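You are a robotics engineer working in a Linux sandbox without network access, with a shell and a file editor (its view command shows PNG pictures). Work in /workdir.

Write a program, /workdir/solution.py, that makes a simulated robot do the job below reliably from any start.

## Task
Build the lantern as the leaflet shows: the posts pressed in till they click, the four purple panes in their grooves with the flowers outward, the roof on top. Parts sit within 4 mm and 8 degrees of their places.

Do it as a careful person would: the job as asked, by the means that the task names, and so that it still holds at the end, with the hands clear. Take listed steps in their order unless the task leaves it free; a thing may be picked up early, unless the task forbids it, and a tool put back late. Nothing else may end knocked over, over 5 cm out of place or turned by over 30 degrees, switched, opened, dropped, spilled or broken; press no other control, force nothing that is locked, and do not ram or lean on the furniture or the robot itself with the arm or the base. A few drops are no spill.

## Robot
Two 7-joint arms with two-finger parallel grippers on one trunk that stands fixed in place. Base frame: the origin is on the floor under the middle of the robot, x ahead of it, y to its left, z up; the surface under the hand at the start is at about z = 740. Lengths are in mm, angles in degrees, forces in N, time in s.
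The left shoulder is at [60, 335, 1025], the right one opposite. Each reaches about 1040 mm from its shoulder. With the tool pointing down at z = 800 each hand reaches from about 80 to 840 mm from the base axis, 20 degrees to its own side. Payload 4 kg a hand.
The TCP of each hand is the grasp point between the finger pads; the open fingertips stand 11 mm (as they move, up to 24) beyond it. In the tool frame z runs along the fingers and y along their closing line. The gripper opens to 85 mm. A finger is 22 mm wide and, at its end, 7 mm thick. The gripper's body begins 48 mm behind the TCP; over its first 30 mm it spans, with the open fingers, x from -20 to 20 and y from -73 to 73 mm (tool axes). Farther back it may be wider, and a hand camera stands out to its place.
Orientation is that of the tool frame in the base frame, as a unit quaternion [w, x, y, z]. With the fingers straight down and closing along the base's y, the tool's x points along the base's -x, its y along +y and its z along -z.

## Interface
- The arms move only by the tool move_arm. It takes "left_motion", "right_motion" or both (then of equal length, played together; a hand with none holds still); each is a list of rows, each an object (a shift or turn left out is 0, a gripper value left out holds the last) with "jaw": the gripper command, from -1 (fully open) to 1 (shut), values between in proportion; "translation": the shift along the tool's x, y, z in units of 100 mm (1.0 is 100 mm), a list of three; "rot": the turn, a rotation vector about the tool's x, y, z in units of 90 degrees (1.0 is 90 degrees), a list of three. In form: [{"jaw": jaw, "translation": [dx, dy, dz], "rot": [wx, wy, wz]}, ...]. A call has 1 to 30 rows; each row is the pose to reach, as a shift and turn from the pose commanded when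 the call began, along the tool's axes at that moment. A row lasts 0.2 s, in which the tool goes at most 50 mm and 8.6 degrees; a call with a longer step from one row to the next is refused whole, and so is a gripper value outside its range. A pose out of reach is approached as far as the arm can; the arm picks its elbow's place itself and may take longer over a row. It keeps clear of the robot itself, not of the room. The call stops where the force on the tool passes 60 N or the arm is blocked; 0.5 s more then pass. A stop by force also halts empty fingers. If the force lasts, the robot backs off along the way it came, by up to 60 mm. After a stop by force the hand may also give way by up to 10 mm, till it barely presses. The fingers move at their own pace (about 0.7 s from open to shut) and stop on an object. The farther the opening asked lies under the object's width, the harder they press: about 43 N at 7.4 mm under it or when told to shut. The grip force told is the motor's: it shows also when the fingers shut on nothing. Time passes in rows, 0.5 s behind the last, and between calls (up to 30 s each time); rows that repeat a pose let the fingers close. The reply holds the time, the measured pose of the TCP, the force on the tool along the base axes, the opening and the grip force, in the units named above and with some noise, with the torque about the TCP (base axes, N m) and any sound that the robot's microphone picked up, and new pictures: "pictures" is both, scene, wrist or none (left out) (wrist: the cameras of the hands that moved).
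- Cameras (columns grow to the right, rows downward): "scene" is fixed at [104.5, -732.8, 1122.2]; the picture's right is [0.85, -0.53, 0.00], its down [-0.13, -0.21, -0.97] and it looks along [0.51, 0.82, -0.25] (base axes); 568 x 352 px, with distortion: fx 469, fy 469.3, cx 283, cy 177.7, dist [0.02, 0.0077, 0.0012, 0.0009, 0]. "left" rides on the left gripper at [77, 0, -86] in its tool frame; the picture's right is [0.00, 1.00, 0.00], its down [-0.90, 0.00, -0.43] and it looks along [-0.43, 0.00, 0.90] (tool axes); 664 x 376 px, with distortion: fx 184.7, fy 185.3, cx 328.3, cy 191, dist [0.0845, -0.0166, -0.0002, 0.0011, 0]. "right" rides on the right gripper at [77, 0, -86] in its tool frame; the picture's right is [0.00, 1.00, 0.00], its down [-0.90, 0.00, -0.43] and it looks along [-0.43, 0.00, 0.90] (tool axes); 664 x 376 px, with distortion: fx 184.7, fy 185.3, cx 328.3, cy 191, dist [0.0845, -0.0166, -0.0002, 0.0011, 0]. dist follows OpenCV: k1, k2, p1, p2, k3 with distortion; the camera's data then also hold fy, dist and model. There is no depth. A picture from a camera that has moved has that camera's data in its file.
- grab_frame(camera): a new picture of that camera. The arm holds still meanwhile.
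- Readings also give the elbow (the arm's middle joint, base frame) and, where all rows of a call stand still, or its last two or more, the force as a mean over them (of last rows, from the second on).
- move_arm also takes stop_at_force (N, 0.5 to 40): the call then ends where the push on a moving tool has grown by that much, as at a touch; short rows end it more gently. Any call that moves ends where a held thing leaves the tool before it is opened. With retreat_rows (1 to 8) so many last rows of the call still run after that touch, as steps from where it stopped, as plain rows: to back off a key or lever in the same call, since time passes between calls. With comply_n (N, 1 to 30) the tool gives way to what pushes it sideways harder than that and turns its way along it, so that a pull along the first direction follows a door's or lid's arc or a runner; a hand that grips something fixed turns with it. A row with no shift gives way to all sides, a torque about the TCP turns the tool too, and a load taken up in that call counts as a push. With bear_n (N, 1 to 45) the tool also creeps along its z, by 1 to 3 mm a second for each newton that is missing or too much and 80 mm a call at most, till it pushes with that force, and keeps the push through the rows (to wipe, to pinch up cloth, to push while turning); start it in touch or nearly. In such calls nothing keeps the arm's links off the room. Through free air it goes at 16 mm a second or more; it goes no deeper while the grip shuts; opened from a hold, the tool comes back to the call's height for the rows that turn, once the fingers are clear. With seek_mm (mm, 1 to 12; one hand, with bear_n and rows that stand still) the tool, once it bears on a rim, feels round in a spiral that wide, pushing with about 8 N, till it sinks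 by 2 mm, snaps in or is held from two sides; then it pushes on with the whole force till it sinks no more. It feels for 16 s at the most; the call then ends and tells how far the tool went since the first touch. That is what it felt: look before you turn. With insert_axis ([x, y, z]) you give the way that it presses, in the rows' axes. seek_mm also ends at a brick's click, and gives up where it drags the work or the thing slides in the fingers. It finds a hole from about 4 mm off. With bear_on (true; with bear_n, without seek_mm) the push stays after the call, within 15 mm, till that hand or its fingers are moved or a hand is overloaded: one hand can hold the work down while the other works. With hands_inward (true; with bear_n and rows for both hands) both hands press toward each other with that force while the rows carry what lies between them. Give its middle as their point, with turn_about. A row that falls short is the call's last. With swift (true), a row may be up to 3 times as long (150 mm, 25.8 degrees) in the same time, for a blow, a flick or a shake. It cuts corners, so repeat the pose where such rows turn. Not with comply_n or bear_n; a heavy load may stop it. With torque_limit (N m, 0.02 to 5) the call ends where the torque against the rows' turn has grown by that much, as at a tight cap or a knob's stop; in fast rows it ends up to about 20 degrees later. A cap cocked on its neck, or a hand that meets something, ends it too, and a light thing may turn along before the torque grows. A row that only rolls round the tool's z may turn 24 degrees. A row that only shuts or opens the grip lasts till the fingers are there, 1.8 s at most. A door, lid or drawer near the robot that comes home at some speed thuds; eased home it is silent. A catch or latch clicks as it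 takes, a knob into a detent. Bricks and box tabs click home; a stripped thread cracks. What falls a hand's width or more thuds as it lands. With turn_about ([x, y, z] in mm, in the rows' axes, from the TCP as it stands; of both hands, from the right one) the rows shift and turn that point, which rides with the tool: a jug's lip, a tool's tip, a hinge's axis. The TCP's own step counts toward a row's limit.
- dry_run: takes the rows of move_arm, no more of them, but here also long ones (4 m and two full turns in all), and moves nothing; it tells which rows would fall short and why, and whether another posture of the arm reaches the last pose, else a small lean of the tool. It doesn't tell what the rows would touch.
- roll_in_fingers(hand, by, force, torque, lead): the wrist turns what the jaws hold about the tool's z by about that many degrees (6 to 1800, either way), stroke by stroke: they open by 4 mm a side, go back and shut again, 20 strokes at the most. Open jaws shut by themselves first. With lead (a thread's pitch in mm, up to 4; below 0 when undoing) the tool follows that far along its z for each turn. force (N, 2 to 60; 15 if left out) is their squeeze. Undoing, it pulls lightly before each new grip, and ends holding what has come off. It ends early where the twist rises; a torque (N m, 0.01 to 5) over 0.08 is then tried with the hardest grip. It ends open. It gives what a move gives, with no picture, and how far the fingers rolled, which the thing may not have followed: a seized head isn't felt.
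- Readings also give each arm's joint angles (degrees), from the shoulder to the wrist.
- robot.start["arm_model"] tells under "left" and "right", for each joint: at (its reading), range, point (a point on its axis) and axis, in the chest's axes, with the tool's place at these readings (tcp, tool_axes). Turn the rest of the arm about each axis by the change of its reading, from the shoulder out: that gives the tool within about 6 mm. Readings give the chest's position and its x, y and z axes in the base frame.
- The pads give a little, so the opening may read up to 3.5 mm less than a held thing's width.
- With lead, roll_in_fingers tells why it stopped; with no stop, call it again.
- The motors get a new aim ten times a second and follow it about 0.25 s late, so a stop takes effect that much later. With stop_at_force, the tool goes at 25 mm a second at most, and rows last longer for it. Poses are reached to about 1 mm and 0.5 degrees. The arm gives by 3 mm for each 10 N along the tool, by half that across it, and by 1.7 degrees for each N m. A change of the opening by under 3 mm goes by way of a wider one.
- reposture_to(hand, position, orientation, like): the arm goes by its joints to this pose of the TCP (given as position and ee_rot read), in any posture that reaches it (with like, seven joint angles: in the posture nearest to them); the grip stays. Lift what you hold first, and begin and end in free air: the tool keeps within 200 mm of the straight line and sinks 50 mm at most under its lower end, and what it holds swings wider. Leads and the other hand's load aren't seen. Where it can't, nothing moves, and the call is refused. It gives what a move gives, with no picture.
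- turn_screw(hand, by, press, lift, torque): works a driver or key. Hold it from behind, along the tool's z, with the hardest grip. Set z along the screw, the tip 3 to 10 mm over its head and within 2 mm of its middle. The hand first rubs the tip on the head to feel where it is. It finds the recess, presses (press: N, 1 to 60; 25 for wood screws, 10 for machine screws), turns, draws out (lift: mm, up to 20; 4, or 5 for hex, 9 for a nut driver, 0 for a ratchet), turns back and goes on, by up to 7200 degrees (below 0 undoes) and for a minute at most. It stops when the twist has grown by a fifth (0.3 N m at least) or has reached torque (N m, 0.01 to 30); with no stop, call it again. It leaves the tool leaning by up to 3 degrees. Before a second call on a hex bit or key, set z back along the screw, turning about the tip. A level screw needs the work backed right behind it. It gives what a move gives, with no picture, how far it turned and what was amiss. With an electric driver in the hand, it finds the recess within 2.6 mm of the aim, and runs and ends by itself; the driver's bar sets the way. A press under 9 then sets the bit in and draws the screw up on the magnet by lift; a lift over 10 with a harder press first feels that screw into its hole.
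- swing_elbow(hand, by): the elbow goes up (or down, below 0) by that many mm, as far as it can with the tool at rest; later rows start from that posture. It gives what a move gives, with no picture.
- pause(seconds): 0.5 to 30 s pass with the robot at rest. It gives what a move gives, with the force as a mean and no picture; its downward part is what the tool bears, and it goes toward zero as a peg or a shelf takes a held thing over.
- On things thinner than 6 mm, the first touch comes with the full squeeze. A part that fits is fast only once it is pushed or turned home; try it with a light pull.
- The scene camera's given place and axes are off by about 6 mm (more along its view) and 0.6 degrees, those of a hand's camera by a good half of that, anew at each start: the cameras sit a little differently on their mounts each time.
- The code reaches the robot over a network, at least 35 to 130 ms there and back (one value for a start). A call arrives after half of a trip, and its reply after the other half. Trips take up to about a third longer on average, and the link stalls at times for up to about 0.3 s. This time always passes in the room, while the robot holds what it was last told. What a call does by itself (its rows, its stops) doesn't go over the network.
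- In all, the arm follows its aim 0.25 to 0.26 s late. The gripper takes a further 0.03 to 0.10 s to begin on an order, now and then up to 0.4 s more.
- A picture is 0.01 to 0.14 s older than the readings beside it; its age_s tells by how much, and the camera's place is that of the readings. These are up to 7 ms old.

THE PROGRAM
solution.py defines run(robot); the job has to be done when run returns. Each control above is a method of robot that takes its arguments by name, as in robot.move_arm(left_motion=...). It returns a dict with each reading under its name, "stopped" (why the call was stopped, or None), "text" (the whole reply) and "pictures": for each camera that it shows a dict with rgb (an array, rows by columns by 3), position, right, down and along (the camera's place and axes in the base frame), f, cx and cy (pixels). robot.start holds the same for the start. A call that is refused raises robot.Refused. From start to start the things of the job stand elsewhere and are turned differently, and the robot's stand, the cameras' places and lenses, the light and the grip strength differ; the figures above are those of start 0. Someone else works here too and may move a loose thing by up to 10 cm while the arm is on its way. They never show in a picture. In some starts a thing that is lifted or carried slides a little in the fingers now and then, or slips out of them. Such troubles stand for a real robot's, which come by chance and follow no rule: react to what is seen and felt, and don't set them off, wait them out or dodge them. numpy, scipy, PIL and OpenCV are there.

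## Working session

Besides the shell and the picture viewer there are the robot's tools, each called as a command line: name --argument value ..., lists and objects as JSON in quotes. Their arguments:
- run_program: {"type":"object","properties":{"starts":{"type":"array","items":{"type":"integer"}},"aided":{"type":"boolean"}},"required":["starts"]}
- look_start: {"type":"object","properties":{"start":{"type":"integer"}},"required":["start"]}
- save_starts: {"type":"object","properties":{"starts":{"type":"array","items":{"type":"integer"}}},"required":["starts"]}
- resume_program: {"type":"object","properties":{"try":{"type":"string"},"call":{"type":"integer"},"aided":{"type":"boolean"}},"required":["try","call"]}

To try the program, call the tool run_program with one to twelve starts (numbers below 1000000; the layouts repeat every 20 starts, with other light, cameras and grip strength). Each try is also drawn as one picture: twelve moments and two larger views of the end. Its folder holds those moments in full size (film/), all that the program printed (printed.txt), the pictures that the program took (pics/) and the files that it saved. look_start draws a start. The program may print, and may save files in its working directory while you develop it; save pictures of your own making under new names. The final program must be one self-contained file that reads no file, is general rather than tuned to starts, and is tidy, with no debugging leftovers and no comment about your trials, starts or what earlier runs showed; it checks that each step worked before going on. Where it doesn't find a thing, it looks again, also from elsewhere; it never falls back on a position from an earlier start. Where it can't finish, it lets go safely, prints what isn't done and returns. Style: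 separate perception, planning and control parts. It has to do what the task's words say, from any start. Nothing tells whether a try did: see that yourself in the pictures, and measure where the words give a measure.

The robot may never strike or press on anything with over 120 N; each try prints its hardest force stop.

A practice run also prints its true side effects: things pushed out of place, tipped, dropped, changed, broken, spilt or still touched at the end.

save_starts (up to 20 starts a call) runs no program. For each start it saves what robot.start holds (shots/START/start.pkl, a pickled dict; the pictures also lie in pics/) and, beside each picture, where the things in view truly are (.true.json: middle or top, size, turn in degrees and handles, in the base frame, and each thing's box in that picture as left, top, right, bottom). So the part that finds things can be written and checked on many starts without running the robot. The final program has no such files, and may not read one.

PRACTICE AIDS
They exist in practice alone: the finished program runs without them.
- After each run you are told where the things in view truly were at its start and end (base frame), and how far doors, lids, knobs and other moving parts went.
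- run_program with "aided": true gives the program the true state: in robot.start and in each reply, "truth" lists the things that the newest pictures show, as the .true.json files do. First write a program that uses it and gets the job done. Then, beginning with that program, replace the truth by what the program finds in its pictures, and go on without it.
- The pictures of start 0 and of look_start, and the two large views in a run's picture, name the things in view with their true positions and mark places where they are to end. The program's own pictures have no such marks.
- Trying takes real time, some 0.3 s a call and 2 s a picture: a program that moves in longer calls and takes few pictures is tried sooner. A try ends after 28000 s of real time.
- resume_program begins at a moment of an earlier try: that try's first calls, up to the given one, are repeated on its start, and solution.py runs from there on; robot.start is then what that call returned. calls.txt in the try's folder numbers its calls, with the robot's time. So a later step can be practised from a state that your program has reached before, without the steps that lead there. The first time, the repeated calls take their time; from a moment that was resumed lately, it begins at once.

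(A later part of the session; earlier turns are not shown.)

run_program --starts '[172]' --aided true

```text
start 172: the program crashed; ended at 165 s after 55 calls; force stops 0; side effects: lantern post0 is still touched; picture: runs/039_start172/film.png
truly, at the start (base frame, mm): lantern base middle [426.0, -14.0, 751.0], turned -144.0 degrees; battery candle middle [267.0, 529.0, 760.0], turned 47.0 degrees; amber shade middle [243.0, 40.0, 770.0], turned -53.0 degrees; purple pane middle [285.0, -250.0, 812.0], turned -90.0 degrees; purple pane middle [355.0, -280.0, 812.0], turned -90.0 degrees; purple pane middle [425.0, -250.0, 812.0], turned -90.0 degrees; purple pane middle [495.0, -281.0, 812.0], turned -90.0 degrees; lantern roof middle [513.0, 345.0, 771.0], turned 41.0 degrees; grooved post middle [270.0, 290.0, 821.0], turned -90.0 degrees; grooved post middle [270.0, 215.0, 821.0], turned -90.0 degrees; grooved post middle [345.0, 290.0, 821.0], turned -90.0 degrees; grooved post middle [345.0, 215.0, 821.0], turned -90.0 degrees; pane board middle [401.0, -303.0, 754.0], turned -90.0 degrees; lantern leaflet middle [696.0, -134.0, 873.0], turned -83.0 degrees; post board middle [390.0, 310.0, 750.0], turned -90.0 degrees
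truly, at the end (base frame, mm): lantern base middle [426.0, -14.0, 751.0], turned -144.0 degrees; battery candle middle [267.0, 529.0, 760.0], turned 47.0 degrees; amber shade middle [243.0, 40.0, 770.0], turned -53.0 degrees; purple pane middle [285.0, -250.0, 812.0], turned -90.0 degrees; purple pane middle [355.0, -280.0, 812.0], turned -90.0 degrees; purple pane middle [425.0, -250.0, 812.0], turned -90.0 degrees; purple pane middle [495.0, -281.0, 812.0], turned -90.0 degrees; lantern roof middle [513.0, 345.0, 771.0], turned 41.0 degrees; grooved post middle [516.0, -26.0, 841.0], turned 126.0 degrees; grooved post middle [270.0, 215.0, 821.0], turned -90.0 degrees; grooved post middle [345.0, 290.0, 821.0], turned -90.0 degrees; grooved post middle [345.0, 215.0, 821.0], turned -90.0 degrees; lantern leaflet middle [696.0, -134.0, 873.0], turned -83.0 degrees; pane board middle [401.0, -303.0, 754.0], turned -90.0 degrees; post board middle [390.0, 310.0, 750.0], turned -90.0 degrees
BUDGET
Traceback (most recent call last):
  File "solution.py", line 2094, in run
    raise RuntimeError('diagnostic build, cut short on purpose')
RuntimeError: diagnostic build, cut short on purpose
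```

```bash
cd /workdir/dev; cp final_v5.py ../solution.py; grep -h "calibrated\|stock\|candle\|base" ../runs/039_start172/dbg.txt | sed 's/  */ /g' | cut -c1-900 | tail -24
```

```text
[8 19] base ([433.5 -6.7 758. ] y35.8 t0.0)
[11 31] calibrated left ([425.9 -12.4 758. ] y36.0 t0.0) [-2.19 2.04 -6.5 0.38 1.38 0.35] [0.84 0. 0. 0.67 0.79 0.7 0.77 0.87]
[11 31] stock post ([270.1 291.7 884.5] y2.3 t0.1) ([270.5 216.9 884.8] y-4.1 t0.1) ([344.8 291.4 884.8] y4.6 t0.2) ([345.4 216. 884.7] y3.5 t0.1)
[11 31] stock candle
[11 31] stock shade ([243.1 41.3 746.8] y-0.0 t0.7)
[11 31] stock roof ([510.8 343.6 747.2] y40.7 t2.2)
[21 64] calibrated right ([426. -14.1 758. ] y36.5 t0.0) [ 1.75 3.52 1.22 -0.06 0.35 -0.21] [0.84 0. 1. 0.57 0.59 0.96 0.8 0.87]
[21 64] stock pane ([ 285.5 -250.6 811.6] y89.9 t0.5) ([ 356.2 -280.1 811.4] y89.3 t0.4) ([ 424.4 -250.3 810.9] y90.2 t1.0) ([ 495. -280.3 810.8] y89.8 t0.4)
```

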